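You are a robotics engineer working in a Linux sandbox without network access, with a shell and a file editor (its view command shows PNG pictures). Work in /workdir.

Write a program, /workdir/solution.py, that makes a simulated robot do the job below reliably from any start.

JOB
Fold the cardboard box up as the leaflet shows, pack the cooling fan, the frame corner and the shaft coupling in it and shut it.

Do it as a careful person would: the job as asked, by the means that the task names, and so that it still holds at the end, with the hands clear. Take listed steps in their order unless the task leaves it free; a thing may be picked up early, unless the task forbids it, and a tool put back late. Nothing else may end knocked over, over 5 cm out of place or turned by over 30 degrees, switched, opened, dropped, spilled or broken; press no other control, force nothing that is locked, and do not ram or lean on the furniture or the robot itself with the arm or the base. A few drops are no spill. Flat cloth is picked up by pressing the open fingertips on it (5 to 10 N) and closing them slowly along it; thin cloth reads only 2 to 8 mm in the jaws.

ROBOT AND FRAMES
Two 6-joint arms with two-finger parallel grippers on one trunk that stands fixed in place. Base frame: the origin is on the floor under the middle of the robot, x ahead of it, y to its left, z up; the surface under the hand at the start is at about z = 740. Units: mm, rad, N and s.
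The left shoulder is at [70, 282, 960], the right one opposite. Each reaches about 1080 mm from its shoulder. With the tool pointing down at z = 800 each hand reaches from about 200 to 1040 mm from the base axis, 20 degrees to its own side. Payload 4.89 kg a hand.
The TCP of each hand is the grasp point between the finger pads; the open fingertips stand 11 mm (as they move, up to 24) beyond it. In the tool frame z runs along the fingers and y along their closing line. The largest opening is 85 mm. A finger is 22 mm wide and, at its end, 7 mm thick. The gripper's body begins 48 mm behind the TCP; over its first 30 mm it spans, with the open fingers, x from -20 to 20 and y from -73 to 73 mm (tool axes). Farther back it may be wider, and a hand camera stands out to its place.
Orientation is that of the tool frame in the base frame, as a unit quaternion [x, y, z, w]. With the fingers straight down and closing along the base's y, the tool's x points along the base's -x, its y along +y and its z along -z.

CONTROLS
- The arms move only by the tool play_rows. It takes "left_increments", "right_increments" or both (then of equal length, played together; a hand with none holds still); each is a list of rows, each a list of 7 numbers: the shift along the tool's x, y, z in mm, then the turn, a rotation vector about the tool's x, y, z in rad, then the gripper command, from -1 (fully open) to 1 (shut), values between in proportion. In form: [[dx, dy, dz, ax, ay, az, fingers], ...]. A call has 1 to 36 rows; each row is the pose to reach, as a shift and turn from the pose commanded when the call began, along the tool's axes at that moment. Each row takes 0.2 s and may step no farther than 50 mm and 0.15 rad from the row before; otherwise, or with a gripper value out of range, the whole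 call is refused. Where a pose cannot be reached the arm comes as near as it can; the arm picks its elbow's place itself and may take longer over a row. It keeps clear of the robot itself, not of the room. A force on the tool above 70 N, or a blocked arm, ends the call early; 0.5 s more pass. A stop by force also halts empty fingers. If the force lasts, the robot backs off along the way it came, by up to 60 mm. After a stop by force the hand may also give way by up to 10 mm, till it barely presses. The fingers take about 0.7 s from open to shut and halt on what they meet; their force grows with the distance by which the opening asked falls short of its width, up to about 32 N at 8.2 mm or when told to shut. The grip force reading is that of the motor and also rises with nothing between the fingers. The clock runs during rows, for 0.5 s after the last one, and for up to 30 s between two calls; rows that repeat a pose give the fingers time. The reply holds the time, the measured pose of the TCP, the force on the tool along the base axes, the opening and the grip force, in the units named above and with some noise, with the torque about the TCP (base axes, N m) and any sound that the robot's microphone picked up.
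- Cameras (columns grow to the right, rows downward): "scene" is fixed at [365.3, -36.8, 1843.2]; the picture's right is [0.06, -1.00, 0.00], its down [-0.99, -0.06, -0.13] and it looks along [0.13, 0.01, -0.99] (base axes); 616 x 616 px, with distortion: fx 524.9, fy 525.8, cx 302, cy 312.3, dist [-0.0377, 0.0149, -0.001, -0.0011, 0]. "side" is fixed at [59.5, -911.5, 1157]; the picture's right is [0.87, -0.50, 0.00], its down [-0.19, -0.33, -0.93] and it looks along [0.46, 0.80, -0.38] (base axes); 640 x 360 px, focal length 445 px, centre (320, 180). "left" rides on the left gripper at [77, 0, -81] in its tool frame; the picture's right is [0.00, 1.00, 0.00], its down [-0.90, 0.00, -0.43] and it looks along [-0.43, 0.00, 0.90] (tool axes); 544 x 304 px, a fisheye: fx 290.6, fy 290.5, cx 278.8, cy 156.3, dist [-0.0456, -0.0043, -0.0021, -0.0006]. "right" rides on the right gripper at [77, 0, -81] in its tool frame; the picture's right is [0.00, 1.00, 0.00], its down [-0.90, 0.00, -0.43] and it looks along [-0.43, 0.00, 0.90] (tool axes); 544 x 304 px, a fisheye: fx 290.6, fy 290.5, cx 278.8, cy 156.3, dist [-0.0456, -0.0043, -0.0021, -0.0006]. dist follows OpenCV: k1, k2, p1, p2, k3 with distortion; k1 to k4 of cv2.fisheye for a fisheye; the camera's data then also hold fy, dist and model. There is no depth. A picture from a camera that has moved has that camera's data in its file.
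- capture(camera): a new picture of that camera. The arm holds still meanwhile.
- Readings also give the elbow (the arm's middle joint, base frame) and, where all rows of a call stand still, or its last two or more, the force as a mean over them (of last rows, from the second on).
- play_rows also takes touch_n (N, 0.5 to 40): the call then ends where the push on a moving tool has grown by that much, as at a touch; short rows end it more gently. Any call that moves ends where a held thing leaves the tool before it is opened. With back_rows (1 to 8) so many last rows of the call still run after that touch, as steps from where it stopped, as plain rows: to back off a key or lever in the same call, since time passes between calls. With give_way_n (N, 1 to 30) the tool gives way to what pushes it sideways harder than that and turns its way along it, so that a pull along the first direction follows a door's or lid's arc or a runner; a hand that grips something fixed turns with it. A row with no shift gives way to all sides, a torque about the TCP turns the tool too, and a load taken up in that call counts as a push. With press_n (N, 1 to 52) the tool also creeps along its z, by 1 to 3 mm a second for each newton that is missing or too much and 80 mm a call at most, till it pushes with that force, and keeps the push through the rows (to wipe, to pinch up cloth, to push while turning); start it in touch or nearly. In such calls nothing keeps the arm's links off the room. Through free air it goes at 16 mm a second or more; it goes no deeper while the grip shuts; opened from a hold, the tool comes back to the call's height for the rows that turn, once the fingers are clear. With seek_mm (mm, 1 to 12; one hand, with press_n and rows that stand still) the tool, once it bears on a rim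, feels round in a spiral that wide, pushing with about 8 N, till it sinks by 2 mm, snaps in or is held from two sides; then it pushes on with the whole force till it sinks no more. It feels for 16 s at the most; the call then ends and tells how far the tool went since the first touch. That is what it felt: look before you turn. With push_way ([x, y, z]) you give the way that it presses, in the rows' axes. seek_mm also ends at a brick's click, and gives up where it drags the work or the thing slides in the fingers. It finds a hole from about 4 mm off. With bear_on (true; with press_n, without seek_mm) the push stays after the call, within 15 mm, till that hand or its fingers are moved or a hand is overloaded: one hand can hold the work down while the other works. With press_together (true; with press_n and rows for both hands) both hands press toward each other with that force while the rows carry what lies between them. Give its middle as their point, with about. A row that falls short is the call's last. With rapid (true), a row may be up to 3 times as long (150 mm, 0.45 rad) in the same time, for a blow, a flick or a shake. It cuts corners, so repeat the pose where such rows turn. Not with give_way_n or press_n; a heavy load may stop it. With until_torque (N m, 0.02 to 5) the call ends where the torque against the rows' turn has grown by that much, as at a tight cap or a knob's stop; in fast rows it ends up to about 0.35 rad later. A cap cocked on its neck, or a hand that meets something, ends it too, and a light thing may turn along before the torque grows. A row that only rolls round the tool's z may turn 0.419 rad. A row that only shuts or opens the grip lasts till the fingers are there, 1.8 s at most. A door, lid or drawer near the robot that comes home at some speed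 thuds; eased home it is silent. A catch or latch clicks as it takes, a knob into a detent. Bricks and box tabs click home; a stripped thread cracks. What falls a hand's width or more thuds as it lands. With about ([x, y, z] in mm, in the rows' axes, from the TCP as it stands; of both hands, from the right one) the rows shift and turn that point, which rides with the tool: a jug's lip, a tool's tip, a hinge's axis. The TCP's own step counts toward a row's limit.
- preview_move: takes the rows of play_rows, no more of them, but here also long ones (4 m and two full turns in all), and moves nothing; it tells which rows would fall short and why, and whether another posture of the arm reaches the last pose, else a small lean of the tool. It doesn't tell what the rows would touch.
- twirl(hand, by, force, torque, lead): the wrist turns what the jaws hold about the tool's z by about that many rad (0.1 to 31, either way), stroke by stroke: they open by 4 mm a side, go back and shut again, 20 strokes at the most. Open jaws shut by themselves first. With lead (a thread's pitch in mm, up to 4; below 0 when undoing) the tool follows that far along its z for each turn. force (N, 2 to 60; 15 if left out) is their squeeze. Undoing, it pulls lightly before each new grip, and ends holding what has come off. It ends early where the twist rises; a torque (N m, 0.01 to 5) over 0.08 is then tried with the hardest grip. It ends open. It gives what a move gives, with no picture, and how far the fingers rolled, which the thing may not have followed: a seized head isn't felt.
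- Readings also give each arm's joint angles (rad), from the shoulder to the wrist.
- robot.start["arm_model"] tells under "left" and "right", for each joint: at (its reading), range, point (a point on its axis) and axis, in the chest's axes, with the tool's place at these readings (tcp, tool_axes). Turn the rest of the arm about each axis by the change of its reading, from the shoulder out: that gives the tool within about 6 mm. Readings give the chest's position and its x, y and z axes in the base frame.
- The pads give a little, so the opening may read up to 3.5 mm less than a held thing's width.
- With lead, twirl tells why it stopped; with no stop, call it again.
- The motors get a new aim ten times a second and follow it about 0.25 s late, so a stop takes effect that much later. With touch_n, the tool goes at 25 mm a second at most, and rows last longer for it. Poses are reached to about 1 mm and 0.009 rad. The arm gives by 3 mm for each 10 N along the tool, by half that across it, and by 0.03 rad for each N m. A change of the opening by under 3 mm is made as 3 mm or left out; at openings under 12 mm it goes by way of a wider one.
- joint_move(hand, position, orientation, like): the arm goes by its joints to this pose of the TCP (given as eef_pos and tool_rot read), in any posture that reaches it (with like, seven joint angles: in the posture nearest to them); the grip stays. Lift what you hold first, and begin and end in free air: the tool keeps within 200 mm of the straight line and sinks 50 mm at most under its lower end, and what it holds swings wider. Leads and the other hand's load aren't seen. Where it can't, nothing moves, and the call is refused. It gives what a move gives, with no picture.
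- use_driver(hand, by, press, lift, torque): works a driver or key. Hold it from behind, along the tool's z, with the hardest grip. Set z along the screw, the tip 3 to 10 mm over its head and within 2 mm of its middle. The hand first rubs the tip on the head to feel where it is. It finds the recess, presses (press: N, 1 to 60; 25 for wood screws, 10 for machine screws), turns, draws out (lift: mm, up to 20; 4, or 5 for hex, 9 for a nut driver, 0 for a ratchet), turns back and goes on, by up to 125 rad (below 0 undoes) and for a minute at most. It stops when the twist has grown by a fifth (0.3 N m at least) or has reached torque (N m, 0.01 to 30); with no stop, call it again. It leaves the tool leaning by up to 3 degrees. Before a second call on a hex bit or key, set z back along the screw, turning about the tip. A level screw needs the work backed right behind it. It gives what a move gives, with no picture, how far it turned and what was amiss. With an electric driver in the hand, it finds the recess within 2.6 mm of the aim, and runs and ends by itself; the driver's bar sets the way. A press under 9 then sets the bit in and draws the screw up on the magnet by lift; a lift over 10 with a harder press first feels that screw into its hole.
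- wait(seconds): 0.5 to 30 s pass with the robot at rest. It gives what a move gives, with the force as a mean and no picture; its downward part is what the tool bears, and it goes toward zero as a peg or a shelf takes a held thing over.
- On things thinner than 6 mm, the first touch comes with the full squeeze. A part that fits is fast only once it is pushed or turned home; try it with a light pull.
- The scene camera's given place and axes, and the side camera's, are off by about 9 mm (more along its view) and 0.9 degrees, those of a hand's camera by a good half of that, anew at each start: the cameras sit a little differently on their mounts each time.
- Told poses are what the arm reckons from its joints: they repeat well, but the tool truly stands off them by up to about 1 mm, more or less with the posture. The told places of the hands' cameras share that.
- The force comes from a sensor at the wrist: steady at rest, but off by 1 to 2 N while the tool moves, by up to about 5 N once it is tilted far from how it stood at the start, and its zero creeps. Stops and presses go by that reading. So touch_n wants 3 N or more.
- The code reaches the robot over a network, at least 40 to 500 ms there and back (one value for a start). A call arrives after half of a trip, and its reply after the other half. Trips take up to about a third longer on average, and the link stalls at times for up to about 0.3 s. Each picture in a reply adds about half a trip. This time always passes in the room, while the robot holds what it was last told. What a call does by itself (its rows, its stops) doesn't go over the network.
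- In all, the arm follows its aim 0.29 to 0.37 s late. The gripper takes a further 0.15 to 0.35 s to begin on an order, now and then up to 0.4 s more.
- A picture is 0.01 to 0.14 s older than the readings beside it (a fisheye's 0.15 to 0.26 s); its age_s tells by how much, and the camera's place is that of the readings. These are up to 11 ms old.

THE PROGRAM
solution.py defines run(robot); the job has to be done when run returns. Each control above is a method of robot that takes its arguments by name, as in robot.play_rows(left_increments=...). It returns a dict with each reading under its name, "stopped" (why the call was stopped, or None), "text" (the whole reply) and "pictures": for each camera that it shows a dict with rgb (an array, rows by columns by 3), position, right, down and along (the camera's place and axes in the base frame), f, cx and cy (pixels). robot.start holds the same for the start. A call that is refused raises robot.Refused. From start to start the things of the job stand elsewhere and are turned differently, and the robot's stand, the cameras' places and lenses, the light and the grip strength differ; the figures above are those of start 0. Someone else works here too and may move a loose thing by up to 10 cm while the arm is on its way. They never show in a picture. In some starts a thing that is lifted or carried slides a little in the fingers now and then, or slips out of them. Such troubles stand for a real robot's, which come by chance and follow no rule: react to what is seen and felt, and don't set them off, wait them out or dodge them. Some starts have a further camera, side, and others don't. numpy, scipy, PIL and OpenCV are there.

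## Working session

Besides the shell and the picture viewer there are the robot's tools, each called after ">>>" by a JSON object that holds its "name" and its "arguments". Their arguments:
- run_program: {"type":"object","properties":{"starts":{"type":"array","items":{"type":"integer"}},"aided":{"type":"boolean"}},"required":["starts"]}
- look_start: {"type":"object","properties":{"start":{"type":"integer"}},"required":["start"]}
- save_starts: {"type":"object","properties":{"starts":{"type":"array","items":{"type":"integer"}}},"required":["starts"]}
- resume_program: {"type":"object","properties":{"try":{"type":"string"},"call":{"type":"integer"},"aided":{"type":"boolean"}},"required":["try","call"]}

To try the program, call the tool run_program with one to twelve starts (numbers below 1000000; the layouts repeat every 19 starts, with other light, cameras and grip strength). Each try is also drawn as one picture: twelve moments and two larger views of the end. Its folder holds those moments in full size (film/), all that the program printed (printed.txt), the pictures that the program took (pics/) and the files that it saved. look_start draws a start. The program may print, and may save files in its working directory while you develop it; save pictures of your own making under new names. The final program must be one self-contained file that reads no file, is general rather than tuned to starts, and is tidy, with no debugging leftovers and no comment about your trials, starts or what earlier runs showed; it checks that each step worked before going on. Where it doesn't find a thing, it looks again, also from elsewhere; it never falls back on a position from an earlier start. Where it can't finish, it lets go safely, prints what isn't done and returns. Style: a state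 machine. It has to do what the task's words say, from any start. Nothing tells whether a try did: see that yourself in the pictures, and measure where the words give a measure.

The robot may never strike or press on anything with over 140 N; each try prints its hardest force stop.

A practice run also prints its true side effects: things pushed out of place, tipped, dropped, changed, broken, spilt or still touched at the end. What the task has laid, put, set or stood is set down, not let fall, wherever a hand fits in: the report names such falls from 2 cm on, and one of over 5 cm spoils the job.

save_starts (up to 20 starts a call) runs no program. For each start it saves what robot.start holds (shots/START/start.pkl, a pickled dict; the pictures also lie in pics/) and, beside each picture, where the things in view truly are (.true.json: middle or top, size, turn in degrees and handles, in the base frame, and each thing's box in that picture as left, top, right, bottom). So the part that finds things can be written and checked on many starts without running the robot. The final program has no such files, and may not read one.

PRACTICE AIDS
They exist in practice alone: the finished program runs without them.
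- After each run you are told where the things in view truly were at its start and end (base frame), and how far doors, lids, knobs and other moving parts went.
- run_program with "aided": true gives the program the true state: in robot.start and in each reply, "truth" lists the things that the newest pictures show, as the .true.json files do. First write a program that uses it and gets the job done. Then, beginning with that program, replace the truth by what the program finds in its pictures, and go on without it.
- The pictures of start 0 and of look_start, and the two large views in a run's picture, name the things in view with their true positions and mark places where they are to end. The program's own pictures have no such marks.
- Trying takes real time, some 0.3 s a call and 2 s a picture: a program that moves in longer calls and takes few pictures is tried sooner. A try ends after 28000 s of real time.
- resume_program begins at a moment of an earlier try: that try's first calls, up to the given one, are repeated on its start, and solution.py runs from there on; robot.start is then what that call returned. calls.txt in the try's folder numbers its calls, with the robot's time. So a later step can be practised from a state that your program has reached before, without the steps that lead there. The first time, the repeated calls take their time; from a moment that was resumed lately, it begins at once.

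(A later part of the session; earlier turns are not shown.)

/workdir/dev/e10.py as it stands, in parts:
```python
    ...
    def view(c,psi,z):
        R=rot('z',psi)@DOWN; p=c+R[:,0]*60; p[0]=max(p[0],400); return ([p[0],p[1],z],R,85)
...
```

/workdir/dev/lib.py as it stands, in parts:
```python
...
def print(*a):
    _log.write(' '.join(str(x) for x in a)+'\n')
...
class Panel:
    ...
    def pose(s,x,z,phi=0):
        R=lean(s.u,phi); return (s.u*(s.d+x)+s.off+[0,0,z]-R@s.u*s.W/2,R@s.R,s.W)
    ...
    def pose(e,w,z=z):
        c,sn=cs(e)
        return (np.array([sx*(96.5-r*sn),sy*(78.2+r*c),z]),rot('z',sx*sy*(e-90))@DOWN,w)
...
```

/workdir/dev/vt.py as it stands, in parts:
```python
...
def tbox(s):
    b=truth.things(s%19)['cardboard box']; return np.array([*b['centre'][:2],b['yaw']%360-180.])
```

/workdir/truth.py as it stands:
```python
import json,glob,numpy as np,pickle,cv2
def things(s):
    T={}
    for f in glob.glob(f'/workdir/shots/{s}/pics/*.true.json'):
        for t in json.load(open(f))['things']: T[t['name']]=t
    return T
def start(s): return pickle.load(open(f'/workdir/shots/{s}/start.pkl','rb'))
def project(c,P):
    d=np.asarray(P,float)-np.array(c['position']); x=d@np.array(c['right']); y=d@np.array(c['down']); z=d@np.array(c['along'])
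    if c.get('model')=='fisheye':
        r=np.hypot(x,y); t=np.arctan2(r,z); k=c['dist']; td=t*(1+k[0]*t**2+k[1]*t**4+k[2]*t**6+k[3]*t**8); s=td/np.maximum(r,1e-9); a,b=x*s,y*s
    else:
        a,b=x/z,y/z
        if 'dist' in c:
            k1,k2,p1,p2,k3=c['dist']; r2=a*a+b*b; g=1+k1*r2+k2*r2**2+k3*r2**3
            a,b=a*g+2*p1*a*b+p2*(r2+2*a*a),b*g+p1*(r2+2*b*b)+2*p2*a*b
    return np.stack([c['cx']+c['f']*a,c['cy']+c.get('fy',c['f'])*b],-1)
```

View /workdir/tmp/a.png

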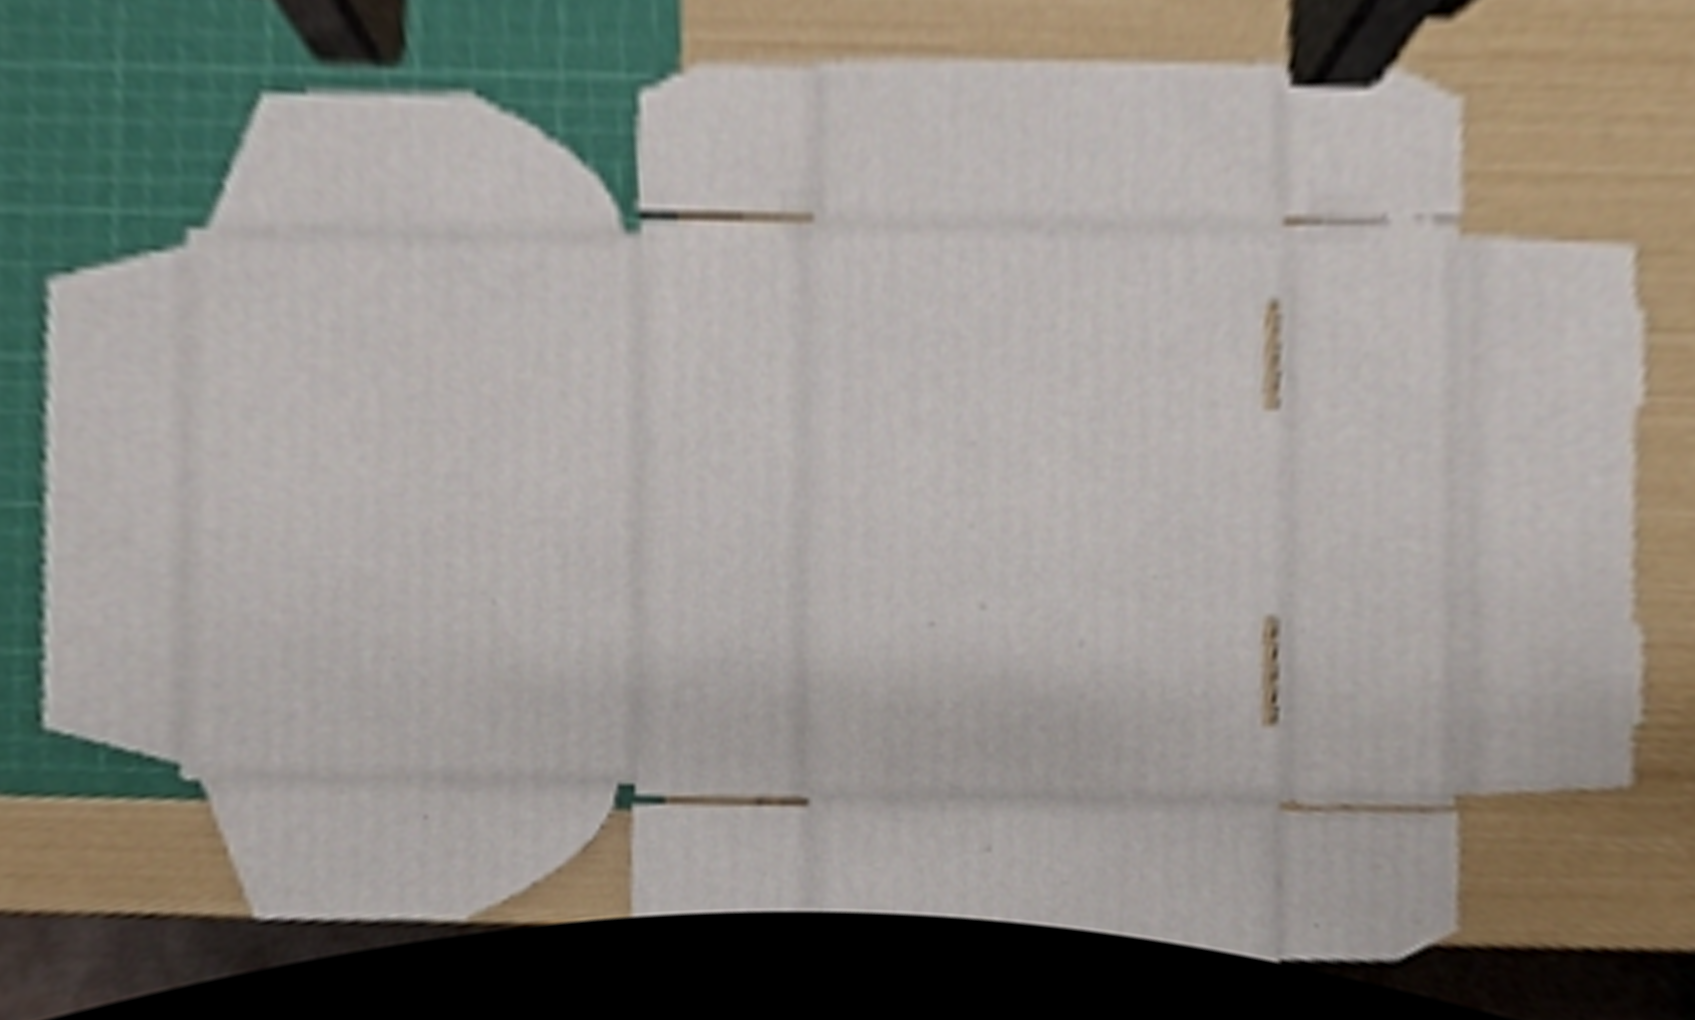

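```bash
cd /workdir; mkdir -p src; cat > src/p1.py <<'E'
"""Folds a mailer box from its flat blank, packs three parts in it and shuts it.

Box frame: origin on the table under the middle of the box's floor, Y towards the front wall,
X towards the far side wall, z up.  Lengths are in mm, angles in degrees.
"""
import re

import cv2
import numpy as np
from scipy.optimize import least_squares
from scipy.spatial.transform import Rotation

TABLE_Z = 740.0
HANDS = ("left", "right")
XX, YY, ZZ = np.eye(3)
SIDE = {"left": 1, "right": -1}


class Trouble(Exception):
    """A step did not work as it should."""


# ---------------------------------------------------------------------------------------------
# Geometry

def unit(v):
    return np.asarray(v, float) / np.linalg.norm(v)


def cs(deg):
    return np.cos(np.radians(deg)), np.sin(np.radians(deg))


def turn(axis, deg):
    return Rotation.from_rotvec(unit(axis) * np.radians(deg)).as_matrix()


def wrap(deg, period=360):
    return (deg + period / 2) % period - period / 2


def placed(pose, points):
    """Points of the box frame in the base frame, for a box at pose = (x, y, turn)."""
    c, s = cs(pose[2])
    p = np.asarray(points, float)
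    out = p.copy()
    out[..., 0] = pose[0] + c * p[..., 0] - s * p[..., 1]
    out[..., 1] = pose[1] + s * p[..., 0] + c * p[..., 1]
    if p.shape[-1] == 3:
        out[..., 2] += TABLE_Z
    return out


def rect(x0, x1, y0, y1):
    return np.array([(x0, y0), (x1, y0), (x1, y1), (x0, y1)], float)


def outline_points(polygon, spacing):
    """Evenly spread points on a polygon's edges, and the edges' directions there."""
    points, ways = [], []
    for a, b in zip(polygon, np.roll(polygon, -1, 0)):
        n = max(1, int(round(np.linalg.norm(b - a) / spacing)))
        points += [a + (b - a) * (k + 0.5) / n for k in range(n)]
        ways += [unit(b - a)] * n
    return np.array(points), np.array(ways)


CARD = 3.0
FLOOR_X, FLOOR_Y = 96.5, 81.5
WALL = 55.2
EAR_Y = 78.2
LID_X, LID = 92.0, 153.1
FLAP_Y = FLOOR_Y + WALL + LID


def make_panels():
    """name: (parent, outward way, the crease's distance along it, outline in the flat blank)."""
    panels = {
        "floor": (None, YY, 0, rect(-FLOOR_X, FLOOR_X, -FLOOR_Y, FLOOR_Y)),
        "front": ("floor", YY, FLOOR_Y, rect(-95.5, 95.5, FLOOR_Y, 136.5)),
        "rim": ("front", YY, 136.5, rect(-92.5, 92.5, 136.5, 143.4)),
        "inner": ("rim", YY, 143.4, [(-92.5, 143.4), (92.5, 143.4), (90.5, 195.5), (71, 195.5),
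                                     (68, 198), (39, 198), (36, 195.5), (-36, 195.5), (-39, 198),
                                     (-68, 198), (-71, 195.5), (-90.5, 195.5)]),
        "back": ("floor", -YY, FLOOR_Y, rect(-95.5, 95.5, -FLOOR_Y - WALL, -FLOOR_Y)),
        "lid": ("back", -YY, FLOOR_Y + WALL, rect(-LID_X, LID_X, -FLAP_Y, -FLOOR_Y - WALL)),
        "flap": ("lid", -YY, FLAP_Y, [(-87, -FLAP_Y), (87, -FLAP_Y), (75, -335.5), (-75, -335.5)]),
    }
    ear = np.array([(98, EAR_Y), (151.5, EAR_Y), (151.5, 118), (141, 137), (98, 137)])
    wing = np.array([(LID_X, -143), (108, -150), (121, -164), (138.5, -194), (138.5, -264),
                     (LID_X, -281)])
    for name, sx in (("far", 1), ("near", -1)):
        side = name + " side"
        panels[side] = ("floor", sx * XX, FLOOR_X, rect(FLOOR_X, 151.5, -EAR_Y, EAR_Y) * (sx, 1))
        panels[name + " front ear"] = (side, YY, EAR_Y, ear * (sx, 1))
        panels[name + " back ear"] = (side, -YY, EAR_Y, ear * (sx, -1))
        panels[name + " wing"] = ("lid", sx * XX, LID_X, wing * (sx, 1))
    return {k: (*v[:3], np.c_[v[3], np.full(len(v[3]), CARD / 2)]) for k, v in panels.items()}


PANELS = make_panels()
EDGES = {name: outline_points(panel[3], 7) for name, panel in PANELS.items()}


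def panel_frames(shape):
    """Turn and shift of each panel in the box frame; shape gives the creases' angles."""
    frames = {None: (np.eye(3), np.zeros(3))}
    for name, (parent, way, distance, _) in PANELS.items():
        R, t = frames[parent]
        if shape.get(name):
            hinge = way * distance + ZZ * CARD / 2
            fold = turn(np.cross(way, ZZ), shape[name])
            R, t = R @ fold, t + R @ (hinge - fold @ hinge)
        frames[name] = R, t
    return frames


def panel_outlines(shape):
    frames = panel_frames(shape)
    return {name: panel[3] @ frames[name][0].T + frames[name][1] for name, panel in PANELS.items()}


E
cat > src/p2.py <<'E'
# ---------------------------------------------------------------------------------------------
# Seeing

def sample(image, uv):
    uv = np.asarray(uv, np.float32)
    grid = uv if uv.ndim == 3 else uv[None]
    out = cv2.remap(image, grid[..., 0], grid[..., 1], cv2.INTER_LINEAR)
    return out if uv.ndim == 3 else out[0]


class View:
    """A picture with its camera.  `fix` corrects the camera's mount: shift and turn (mm, mrad)."""

    def __init__(self, camera, picture, fix):
        self.camera, self.data, self.fix = camera, picture, fix
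        self.position = np.array(picture["position"], float)
        self.axes = np.array([picture[k] for k in ("right", "down", "along")], float)
        rgb = np.asarray(picture["rgb"], np.float32)
        least = cv2.blur(rgb, (5, 5)).min(2)
        self.rgb = rgb / np.median(rgb[least >= np.percentile(least, 96)], 0)
        self.card = 2 * self.rgb.min(2) - self.rgb.max(2)
        self.lit = (self.rgb.max(2) > 0.3).astype(np.float32)

    def project(self, points, fix=None):
        fix = self.fix if fix is None else fix
        d = (np.asarray(points, float) - self.position) @ self.axes.T - fix[:3]
        x, y, z = np.moveaxis(d @ Rotation.from_rotvec(fix[3:] / 1000).as_matrix(), -1, 0)
        data = self.data
        k = data.get("dist") or [0] * 5
        if data.get("model") == "fisheye":
            r = np.maximum(np.hypot(x, y), 1e-9)
            t = np.minimum(np.arctan2(r, z), 1.45)
            scale = t * (1 + t**2 * (k[0] + t**2 * (k[1] + t**2 * (k[2] + t**2 * k[3])))) / r
            a, b = x * scale, y * scale
        else:
            z = np.maximum(z, np.hypot(x, y) / 1.3)
            a, b = x / z, y / z
            r2 = a * a + b * b
            g = 1 + r2 * (k[0] + r2 * (k[1] + r2 * k[4]))
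            a, b = (a * g + 2 * k[2] * a * b + k[3] * (r2 + 2 * a * a),
                    b * g + k[2] * (r2 + 2 * b * b) + 2 * k[3] * a * b)
        return np.stack([data["cx"] + data["f"] * a, data["cy"] + data.get("fy", data["f"]) * b], -1)

    def from_above(self, image, centre, reach, cell, height=0):
        """The image laid on a level plane: rows run along the base's y, columns along its x."""
        steps = np.arange(-reach, reach + cell / 2, cell)
        x, y = np.meshgrid(centre[0] + steps, centre[1] + steps)
        return sample(image, self.project(np.stack([x, y, 0 * x + TABLE_Z + height], -1)))

    def cast(self, points):
        """Where points of the base frame seem to lie on the table."""
        ray = points - self.position
        return (self.position + ray * (TABLE_Z - self.position[2]) / ray[:, 2:])[:, :2]


def fill(mask, polygon, value=1):
    cv2.fillPoly(mask, [np.round(np.asarray(polygon) * 16).astype(np.int32)], value, shift=4)


def search_box(view, shape, guess, reach, sweep):
    """Coarse pose of the box near a guess, by matching its silhouette with what is card-white."""
    cell, half = 4, 88
    white = np.clip((view.card - 0.4) * 5, -1, 1) * view.lit
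    plan = view.from_above(white, guess, reach + half * cell, cell, CARD)
    outlines = panel_outlines(shape).values()
    best = (-np.inf, guess)
    for angle in guess[2] + np.arange(-sweep, sweep + 1, 3):
        inside = np.zeros((2 * half + 1,) * 2, np.uint8)
        for outline in outlines:
            seen = view.cast(placed((guess[0], guess[1], angle), outline))
            fill(inside, (seen - guess[:2]) / cell + half)
        ring = cv2.dilate(inside, np.ones((9, 9), np.uint8)) - inside
        template = (inside / inside.sum() - ring / ring.sum()).astype(np.float32)
        _, score, _, at = cv2.minMaxLoc(cv2.matchTemplate(plan, template, cv2.TM_CCORR))
        if score > best[0]:
            best = (score, np.r_[guess[:2] + np.array(at) * cell - reach, angle])
    return best[1]


class EdgeMatch:
    """Points of the box's silhouette in a view, each with the card's edge found near it."""

    def __init__(self, view, shape, pose, span):
        self.view = view
        frames = panel_frames(shape)
        mask = np.zeros(view.card.shape, np.uint8)
        names, flat, at, normals = [], [], [], []
        for name, (points, ways) in EDGES.items():
            R, t = frames[name]

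            def seen(p):
                return view.project(placed(pose, p @ R.T + t))

            middle, upper, lower = (seen(points + ZZ * dz) for dz in (0, CARD / 2, -CARD / 2))
            fill(mask, upper)
            fill(mask, lower)
            along = seen(points + ways) - middle
            normal = along[:, ::-1] * (1, -1) / np.linalg.norm(along, axis=1, keepdims=True).clip(1e-6)
            normal *= np.sign(cv2.contourArea(middle.astype(np.float32), oriented=True))
            face = np.where(((upper - lower) * normal).sum(1) > 0, 1, -1)[:, None]
            names += [name] * len(points)
            flat.append(points + face * ZZ * CARD / 2)
            at.append(np.where(face > 0, upper, lower))
            normals.append(normal)
        flat, at, normals = np.vstack(flat), np.vstack(at), np.vstack(normals)

        def along_normal(image, steps):
            return sample(image, at[:, None] + np.asarray(steps)[:, None] * normals[:, None])

        keep = along_normal(mask, [2.5, 4, 6]).max(1) == 0
        keep &= along_normal(mask, [-2.5, -4]).min(1) == 1
        keep &= along_normal(view.lit, [-4, -2, 2, 4]).min(1) > 0.9
        steps = np.arange(-span - 2, span + 2.1, 0.5)
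        profile = along_normal(view.card, steps)
        fall = sum(profile[:, k:k - 8 or None] * w
                   for k, w in enumerate([0.2, 0.3, 0.3, 0.2, 0, -0.2, -0.3, -0.3, -0.2]))
        steps = steps[4:-4]
        rows = np.arange(len(at))
        i = np.argmax((fall * (1 - 0.3 * (steps / span) ** 2))[:, 1:-1], 1) + 1
        before, peak, after = (fall[rows, i + k] for k in (-1, 0, 1))
        offset = steps[i] + np.clip(0.25 * (after - before) / (2 * peak - before - after).clip(1e-6), -0.5, 0.5)
        self.expected = np.array(names)[keep]
        keep &= peak > 0.15
        self.names, self.flat, self.normals = np.array(names)[keep], flat[keep], normals[keep]
        self.found = (at + offset[:, None] * normals)[keep]

    def errors(self, frames, pose, fix=None):
        points = self.flat.copy()
        for name in set(self.names):
            rows = self.names == name
            points[rows] = points[rows] @ frames[name][0].T + frames[name][1]
        return ((self.view.project(placed(pose, points), fix) - self.found) * self.normals).sum(1)


class BoxFit:
    """Pose and crease angles that best explain the box's edges in some views.

    With `calibrate` the mounts of the views' cameras are corrected along with them."""

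    MOUNT_SPREAD = {"scene": [9, 9, 14, 12, 12, 12], "left": [4, 4, 5, 7, 7, 7], "right": [4, 4, 5, 7, 7, 7]}

    def __init__(self, views, shape, pose, calibrate=(), spans=(12, 6, 3)):
        bent = [name for name in shape if shape[name]]
        fixes = {view.camera: view.fix for view in views}
        usual = np.r_[[shape[name] for name in bent], np.zeros(6 * len(calibrate))]
        spread = np.concatenate([[3.0] * len(bent)] + [self.MOUNT_SPREAD[c] for c in calibrate])
        values = np.concatenate([pose, usual[:len(bent)]] + [fixes[c] for c in calibrate])

        def unpack(v):
            mounts = dict(zip(calibrate, v[3 + len(bent):].reshape(-1, 6)))
            return v[:3], dict(zip(bent, v[3:])), mounts

        def errors(v, scale):
            at, angles, mounts = unpack(v)
            frames = panel_frames(angles)
            e = np.concatenate([m.errors(frames, at, mounts.get(m.view.camera)) for m in matches])
            soft = np.sign(e) * scale * np.sqrt(np.log1p((e / scale) ** 2))
            return np.r_[soft, (v[3:] - usual) / spread, (v[:3] - pose) / 50]

        self.pose, self.shape = np.array(pose, float), dict(shape)
        for span in spans:
            matches = [EdgeMatch(view, self.shape, self.pose, span) for view in views]
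            values = least_squares(errors, values, args=(span / 3,), max_nfev=12, ftol=1e-4).x
            self.pose, self.shape, mounts = unpack(values)
            for camera, mount in mounts.items():
                fixes[camera][:] = mount
        frames = panel_frames(self.shape)
        self.expected = np.concatenate([m.expected for m in matches])
        self.matched = np.concatenate([m.names[abs(m.errors(frames, self.pose)) < 1.5] for m in matches])
        self.quality = len(self.matched) / max(len(self.expected), 40)
        self.matches = matches


E
cat > tmp/m.py <<'E'
from dev.vt import *
import time
exec(open('src/p1.py').read()+open('src/p2.py').read())
np.set_printoptions(precision=1,suppress=True,linewidth=200)
acc=[]; res={}
for s in (0,1,2,3,4,6,7,8,9,10):
    fix={c:np.zeros(6) for c in('scene','left','right')}
    V=[View(c,pic('025',s,k),fix[c]) for c,k in(('scene','002'),('right','004'),('right','007'),('right','009'),('left','010'))]
    t=time.process_time()
    p0=search_box(V[0],{},np.array([480,-100,0.]),400,180); t1=time.process_time()-t
    p1=search_box(V[3],{},p0,40,6)
    f=BoxFit(V[:1],{},p0,spans=(6,3)); 
    g=BoxFit(V,{},p1,calibrate=('scene','left','right'),spans=(14,8,4,3))
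    fr=panel_frames({})
    print(s,tbox(s),p0,f.pose,'->',g.pose-tbox(s),round(g.quality,2),[round(float(np.median(abs(m.errors(fr,g.pose)))),2) for m in g.matches],fix['right'],fix['left'],f'{t1:.1f} {time.process_time()-t:.1f}s')
    X,Y=np.meshgrid(np.arange(170,-170,-1/3),np.arange(-350,215,1/3),indexing='ij')
    for v in V[1:4]:
        uv=v.project(placed(g.pose,np.stack([X,Y,X*0+2.5],-1)))
        im=sample(v.rgb,uv); w=cv2.erode(sample(v.lit,uv),np.ones((21,21)))[...,None]
        acc=[im*w,w] if not acc else [acc[0]+im*w,acc[1]+w]
im=np.clip(acc[0]/np.maximum(acc[1],1e-3)*230,0,255).astype(np.uint8)[:,:,::-1].copy()
for o in panel_outlines({}).values():
    cv2.polylines(im,[np.round(np.c_[(o[:,1]+350)*3,(170-o[:,0])*3]*16).astype(np.int32)],True,(0,0,255),1,cv2.LINE_AA,4)
cv2.imwrite('tmp/a.png',im)
E
python3 tmp/m.py
```

```text
0 [ 424. -193.   -1.] [ 432. -188.    0.] [ 431.  -188.5   -0.3] -> [-0.4 -0.9  0.2] 0.99 [0.17, 0.19, 0.28, 0.23, 0.23] [ 0.2 -2.1 -1.1 -5.9 -2.3  4.2] [  1.3  -2.9 -12.4  -1.2  -0.1  -6.1] 0.2 0.8s
1 [ 445. -116.   20.] [ 428. -116.   21.] [ 434.  -114.4   19.6] -> [-0.   0.9  0.2] 0.97 [0.2, 0.26, 0.33, 0.37, 0.2] [ 0.7  3.6 -1.3 -5.4 -6.   0.5] [ 0.8  1.8  1.4  5.9 10.   2.1] 0.2 0.9s
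2 [ 429. -149.   26.] [ 428. -140.   27.] [ 429.7 -142.2   26.5] -> [-0.3  0.1  0.4] 0.98 [0.22, 0.31, 0.36, 0.47, 0.21] [ 0.2  0.   5.  -2.1 -5.1  1.1] [-1.   1.  -3.6 13.3 12.8  2.2] 0.2 0.8s
3 [ 506. -252.   22.] [ 500. -244.   21.] [ 500.6 -244.5   21.6] -> [-0.2  0.6 -0.1] 0.96 [0.16, 0.25, 0.32, 0.41, 0.19] [ 1.9 -1.3 14.6 -5.2 -4.2 -6.6] [-2.8  4.9 -5.5 -1.2  1.8  2. ] 0.2 0.9s
4 [ 482. -260.  -20.] [ 492. -280.  -21.] [ 490.8 -280.9  -20.7] -> [ 1.  -0.2 -0.5] 0.97 [0.14, 0.27, 0.36, 0.22, 0.22] [-0.6 -1.7 -6.1 -3.1  5.6  5.6] [ 0.4  0.3 -7.4 -3.5  4.3  8.5] 0.2 0.9s
6 [456. -87. -30.] [ 464. -100.  -30.] [467.7 -96.  -29.8] -> [ 1.2  1.  -0.6] 0.96 [0.21, 0.4, 0.38, 0.3, 0.2] [-0.   0.9 -0.9 -7.4 -1.6  3. ] [ 1.9  0.7  2.2 -7.7 -1.6 16.6] 0.2 0.9s
7 [ 423. -250.  -25.] [ 428. -244.  -24.] [ 429.7 -246.5  -25. ] -> [ 1.5  1.1 -0.1] 0.95 [0.18, 0.32, 0.28, 0.23, 0.25] [-1.1 -2.8 -8.   1.2  6.4  6.3] [ 6.9  2.7  2.6 -5.5 -1.1  3.5] 0.2 0.9s
8 [ 431. -305.   35.] [ 424. -308.   33.] [ 423.3 -309.8   34.3] -> [-0.4  0.8  0. ] 0.96 [0.19, 0.32, 0.44, 0.33, 0.19] [-2.1 -2.4  5.2  5.2 11.3 13.5] [-3.3  3.   2.   1.   8.2  2.1] 0.2 0.9s
9 [420. -55.   1.] [404. -36.   0.] [400.3 -33.    1.4] -> [0.8 1.8 0.4] 0.97 [0.2, 0.3, 0.32, 0.22, 0.17] [ 3.7  3.2 -1.2  0.1 -1.9  2.7] [ 4.3  0.   0.9  4.9 -1.7 -5.1] 0.2 1.0s
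10 [ 459. -273.   22.] [ 444. -292.   21.] [ 443.3 -288.    22.2] -> [-0.7 -0.4  0.3] 0.98 [0.18, 0.27, 0.3, 0.34, 0.22] [ -1.5  -1.7  -0.4   5.9 -10.6   1.3] [-3.2  2.4  6.6  2.8  6.5 -2.2] 0.2 0.9s
```

View /workdir/tmp/a.png

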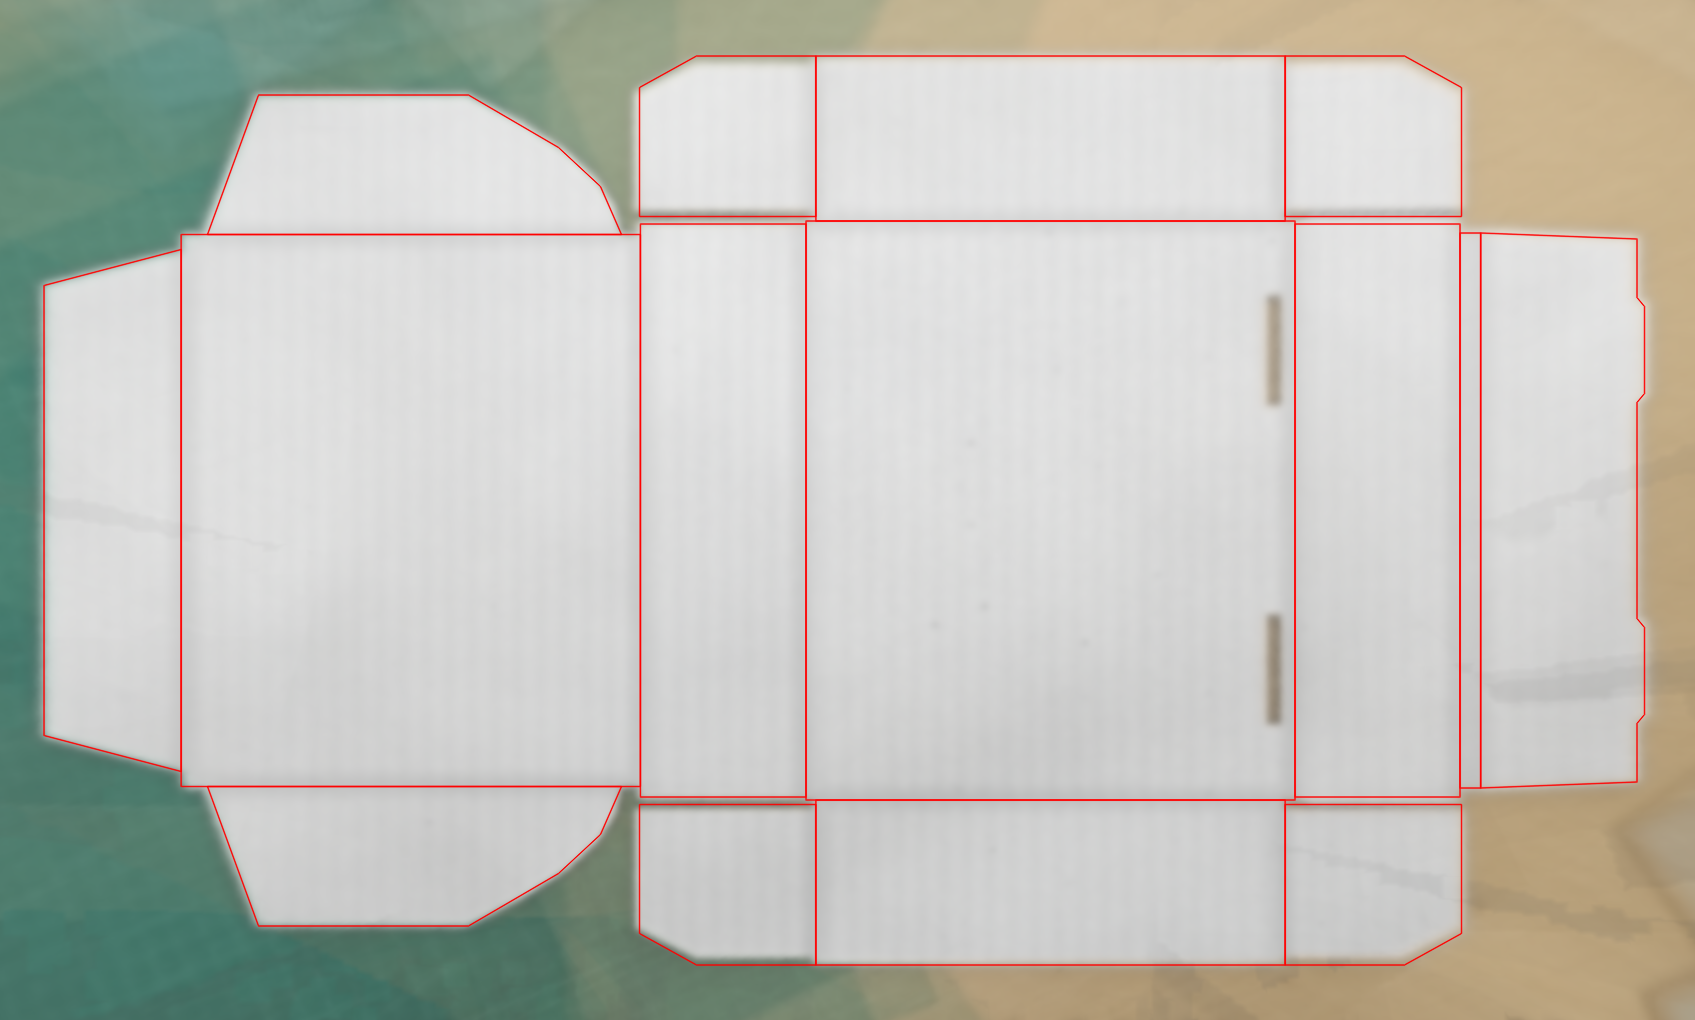

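```bash
cd /workdir; cat >> tmp/m.py <<'E'
A=acc[0]/np.maximum(acc[1],1e-3); A=(A+A[::-1])/2; F=(2*A.min(2)-A.max(2)).astype(np.float32)
def edge(p,n):
    p=np.array(p,float); n=unit(n); t=np.arange(-5,5.01,.1); q=p+t[:,None]*n
    v=sample(F,np.c_[(q[:,1]+350)*3,(170-q[:,0])*3-.5]); h=(v[:10].mean()+v[-10:].mean())/2
    return (p+n*t[np.argmax(v<h)]).round(1)
print('side',[edge((151.5,y),(1,0)) for y in(-110,-90,-50,0,50,90,110)])
print('ear end',[edge((x,s*137),(0,s)) for s in(1,-1) for x in(110,130)],'chamf',[edge((x,s*y),(1,s*.5)) for s in(1,-1) for x,y in((148,123),(143,132))])
print('inner',[edge((91.5,y),(1,0)) for y in(146,170,190)],[edge((x,197),(0,1)) for x in(0,30,36,40,50,66,70,80)])
print('wing',[edge((138.5,y),(1,0)) for y in(-260,-230,-205,-198,-190)],[edge(p,(1,.6)) for p in((133,-184),(127,-174),(121,-164))],[edge(p,(.6,1)) for p in((115,-157),(108,-150),(100,-146))],[edge(p,(0,-1)) for p in((100,-278),(132,-266))])
print('flap',[edge((x,-336),(0,-1)) for x in(0,60)],[edge(p,(1,0)) for p in((85,-297),(77,-330))])
E
python3 tmp/m.py | tail -5 | sed 's/array//g'; cat > tmp/m2.py <<'E'
import cv2,numpy as np,glob
rows=[]
for ss in ((0,1,2),(3,4,6),(7,8,9)):
    rows.append(np.hstack([cv2.imread(f'runs/025_start{s}/pics/013_left.png') for s in ss]))
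rows.append(np.hstack([cv2.imread(f'runs/025_start{s}/pics/015_left.png') for s in (0,3,7)]))
cv2.imwrite('tmp/a.png',np.vstack(rows))
import truth
for s in (0,3,7):
    for k,t in truth.things(s).items():
        if k in('cooling fan','frame corner','shaft coupling','spares board'): print(s,{a:b for a,b in t.items() if a!='box'})
print(list(truth.things(0)))
E
python3 tmp/m2.py
```

```text
side [([ 149.6, -110. ]), ([149.6, -90. ]), ([151.4, -50. ]), ([151.4,   0. ]), ([151.5,  50. ]), ([149.9,  90. ]), ([150., 110.])]
ear end [([110. , 137.8]), ([130. , 137.7]), ([ 110. , -138.5]), ([ 130. , -138.5])] chamf [([147.3, 122.6]), ([142.7, 131.9]), ([ 147.4, -122.7]), ([ 142.7, -131.9])]
inner [([ 93.4, 146. ]), ([ 92.3, 170. ]), ([ 91.4, 190. ])] [([  0. , 196.4]), ([ 30. , 196.3]), ([ 36. , 197.2]), ([ 40. , 198.7]), ([ 50. , 198.8]), ([ 66. , 198.8]), ([ 70. , 197.4]), ([ 80. , 196.4])]
wing [([ 138.9, -260. ]), ([ 138.9, -230. ]), ([ 138.9, -205. ]), ([ 138.9, -198. ]), ([ 136.7, -190. ])] [([ 133.5, -183.7]), ([ 127.9, -173.4]), ([ 121.5, -163.7])] [([ 115.4, -156.4]), ([ 108.3, -149.6]), ([ 100.6, -145.1])] [([ 100. , -279.6]), ([ 132. , -267.2])]
flap [([   0. , -336.1]), ([  60. , -336.2])] [([  85.4, -297. ]), ([  77.1, -330. ])][ WARN:0@0.037] global loadsave.cpp:275 findDecoder imread_('runs/025_start8/pics/013_left.png'): can't open/read file: check file path/integrity
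Traceback (most recent call last):
  File "/workdir/tmp/m2.py", line 4, in <module>
    rows.append(np.hstack([cv2.imread(f'runs/025_start{s}/pics/013_left.png') for s in ss]))
                ~~~~~~~~~^^^^^^^^^^^^^^^^^^^^^^^^^^^^^^^^^^^^^^^^^^^^^^^^^^^^^^^^^^^^^^^^^^
ValueError: all the input arrays must have same number of dimensions, but the array at index 0 has 3 dimension(s) and the array at index 1 has 1 dimension(s)
```

View /workdir/tmp/a.png

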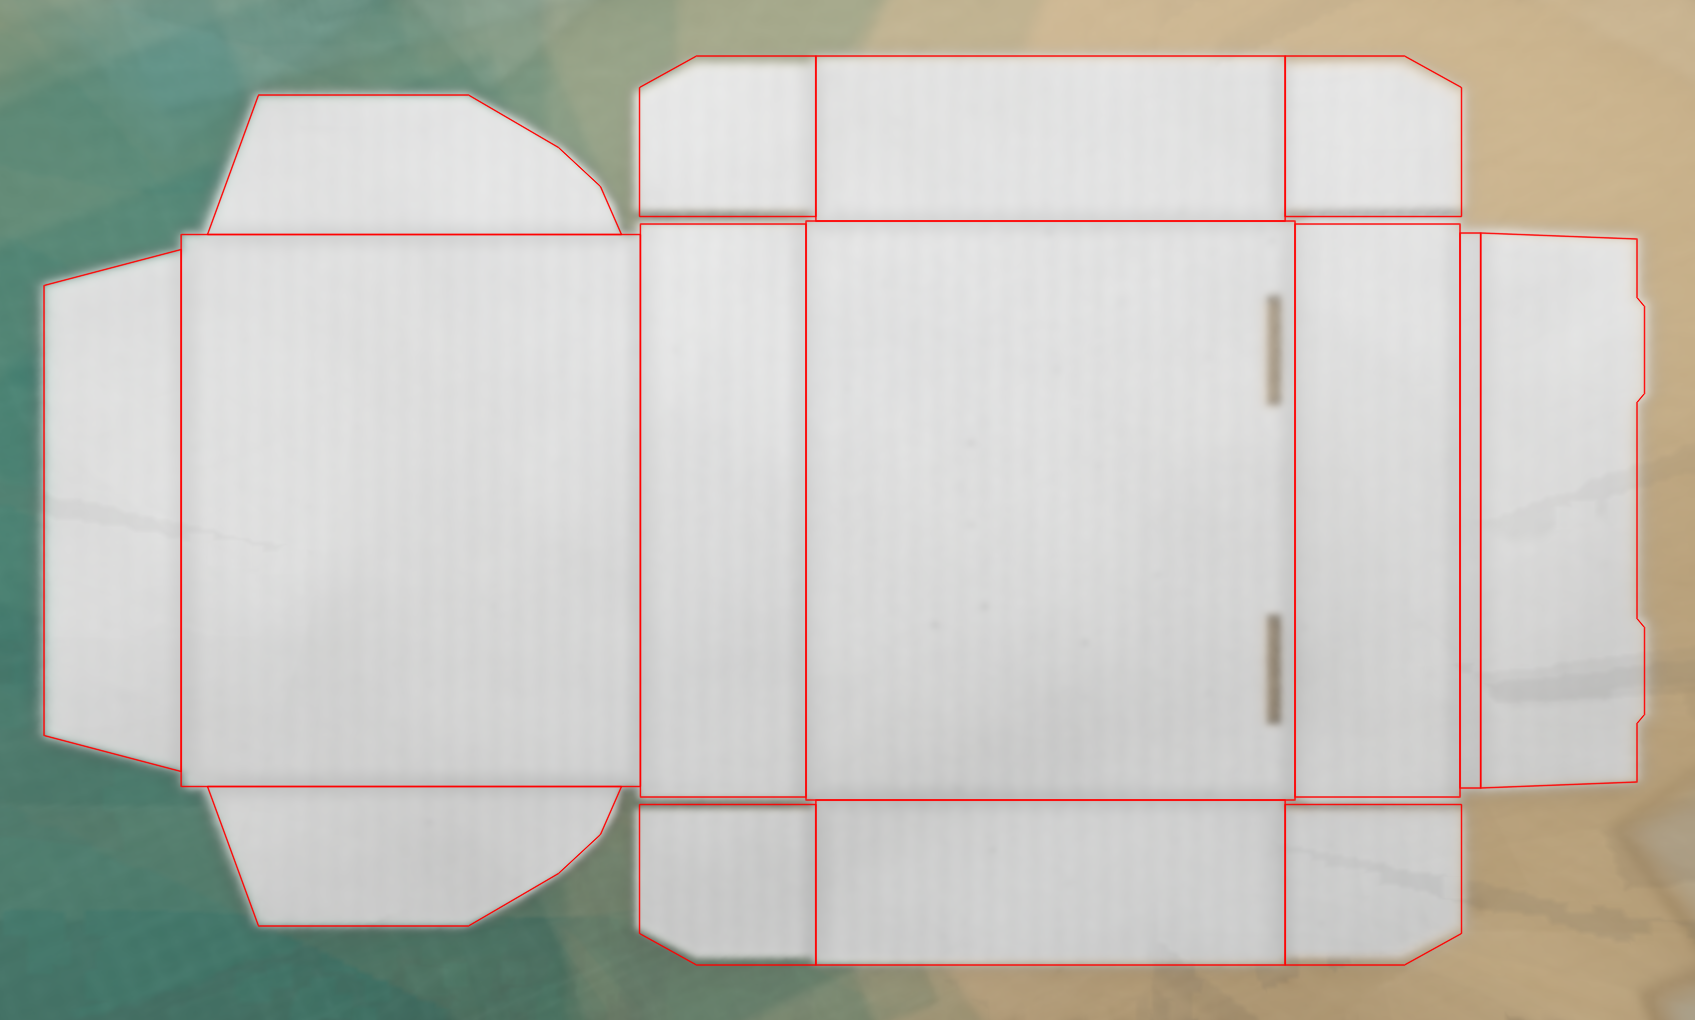

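```bash
cd /workdir; python3 - <<'E'
s=open('src/p1.py').read()
s=s.replace("""rect(-92.5, 92.5, 136.5, 143.4)""","""rect(-93.3, 93.3, 136.5, 143.4)""")
s=s.replace("""[(-92.5, 143.4), (92.5, 143.4), (90.5, 195.5), (71, 195.5),
                                     (68, 198), (39, 198), (36, 195.5), (-36, 195.5), (-39, 198),
                                     (-68, 198), (-71, 195.5), (-90.5, 195.5)]""","""[(-93.3, 143.4), (93.3, 143.4), (91, 196.2), (71, 196.2),
                                     (68, 198.7), (38, 198.7), (35, 196.2), (-35, 196.2),
                                     (-38, 198.7), (-68, 198.7), (-71, 196.2), (-91, 196.2)]""")
s=s.replace("(75, -335.5), (-75, -335.5)","(75.5, -336), (-75.5, -336)")
s=s.replace("[(98, EAR_Y), (151.5, EAR_Y), (151.5, 118), (141, 137), (98, 137)]","[(98, EAR_Y), (149.8, EAR_Y), (149.8, 118), (139.5, 138), (98, 138)]")
s=s.replace("""[(LID_X, -143), (108, -150), (121, -164), (138.5, -194), (138.5, -264),
                     (LID_X, -281)]""","""[(LID_X, -142), (108, -149.4), (121.5, -163.6), (138.8, -193), (138.8, -264.5),
                     (LID_X, -282.5)]""")
open('src/p1.py','w').write(s)
E
sed -i 's/(7,8,9)/(7,10,9)/' tmp/m2.py; python3 tmp/m2.py
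```

```text
0 {'name': 'cooling fan', 'centre': [617.0, 293.0, 758.0], 'size': [40.0, 40.0, 20.0], 'yaw': -7.0, 'tilt': 0, 'foot_top_z': [748.0, 768.0]}
0 {'name': 'frame corner', 'centre': [598.0, 210.0, 762.0], 'size': [42.0, 42.0, 28.0], 'yaw': -21.0, 'tilt': 0, 'foot_top_z': [748.0, 776.0]}
0 {'name': 'shaft coupling', 'centre': [578.0, 127.0, 763.0], 'size': [25.0, 25.0, 30.0], 'yaw': -13.0, 'tilt': 0, 'foot_top_z': [748.0, 778.0]}
0 {'name': 'spares board', 'centre': [598.0, 210.0, 744.0], 'size': [110.0, 260.0, 8.0], 'yaw': -13.0, 'tilt': 0, 'foot_top_z': [740.0, 748.0]}
3 {'name': 'cooling fan', 'centre': [594.0, 83.0, 758.0], 'size': [40.0, 40.0, 20.0], 'yaw': -142.0, 'tilt': 0, 'foot_top_z': [748.0, 768.0]}
3 {'name': 'frame corner', 'centre': [549.0, 155.0, 762.0], 'size': [42.0, 42.0, 28.0], 'yaw': -156.0, 'tilt': 0, 'foot_top_z': [748.0, 776.0]}
3 {'name': 'shaft coupling', 'centre': [504.0, 228.0, 763.0], 'size': [25.0, 25.0, 30.0], 'yaw': -148.0, 'tilt': 0, 'foot_top_z': [748.0, 778.0]}
3 {'name': 'spares board', 'centre': [549.0, 155.0, 744.0], 'size': [110.0, 260.0, 8.0], 'yaw': -148.0, 'tilt': 0, 'foot_top_z': [740.0, 748.0]}
7 {'name': 'cooling fan', 'centre': [356.0, 69.0, 758.0], 'size': [40.0, 40.0, 20.0], 'yaw': 140.0, 'tilt': 0, 'foot_top_z': [748.0, 768.0]}
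7 {'name': 'frame corner', 'centre': [417.0, 128.0, 762.0], 'size': [42.0, 42.0, 28.0], 'yaw': 126.0, 'tilt': 0, 'foot_top_z': [748.0, 776.0]}
7 {'name': 'shaft coupling', 'centre': [478.0, 187.0, 763.0], 'size': [25.0, 25.0, 30.0], 'yaw': 134.0, 'tilt': 0, 'foot_top_z': [748.0, 778.0]}
['cardboard box', 'cooling fan', 'cardboard box inside', 'frame corner', 'shaft coupling', 'spares board', 'cardboard box leaflet', 'cardboard box left side', 'cardboard box left back ear', 'cardboard box left front ear', 'cardboard box back wall', 'cardboard box left lid wing', 'cardboard box front wall', 'printed cone', 'trial print', 'cardboard box wall top']
```

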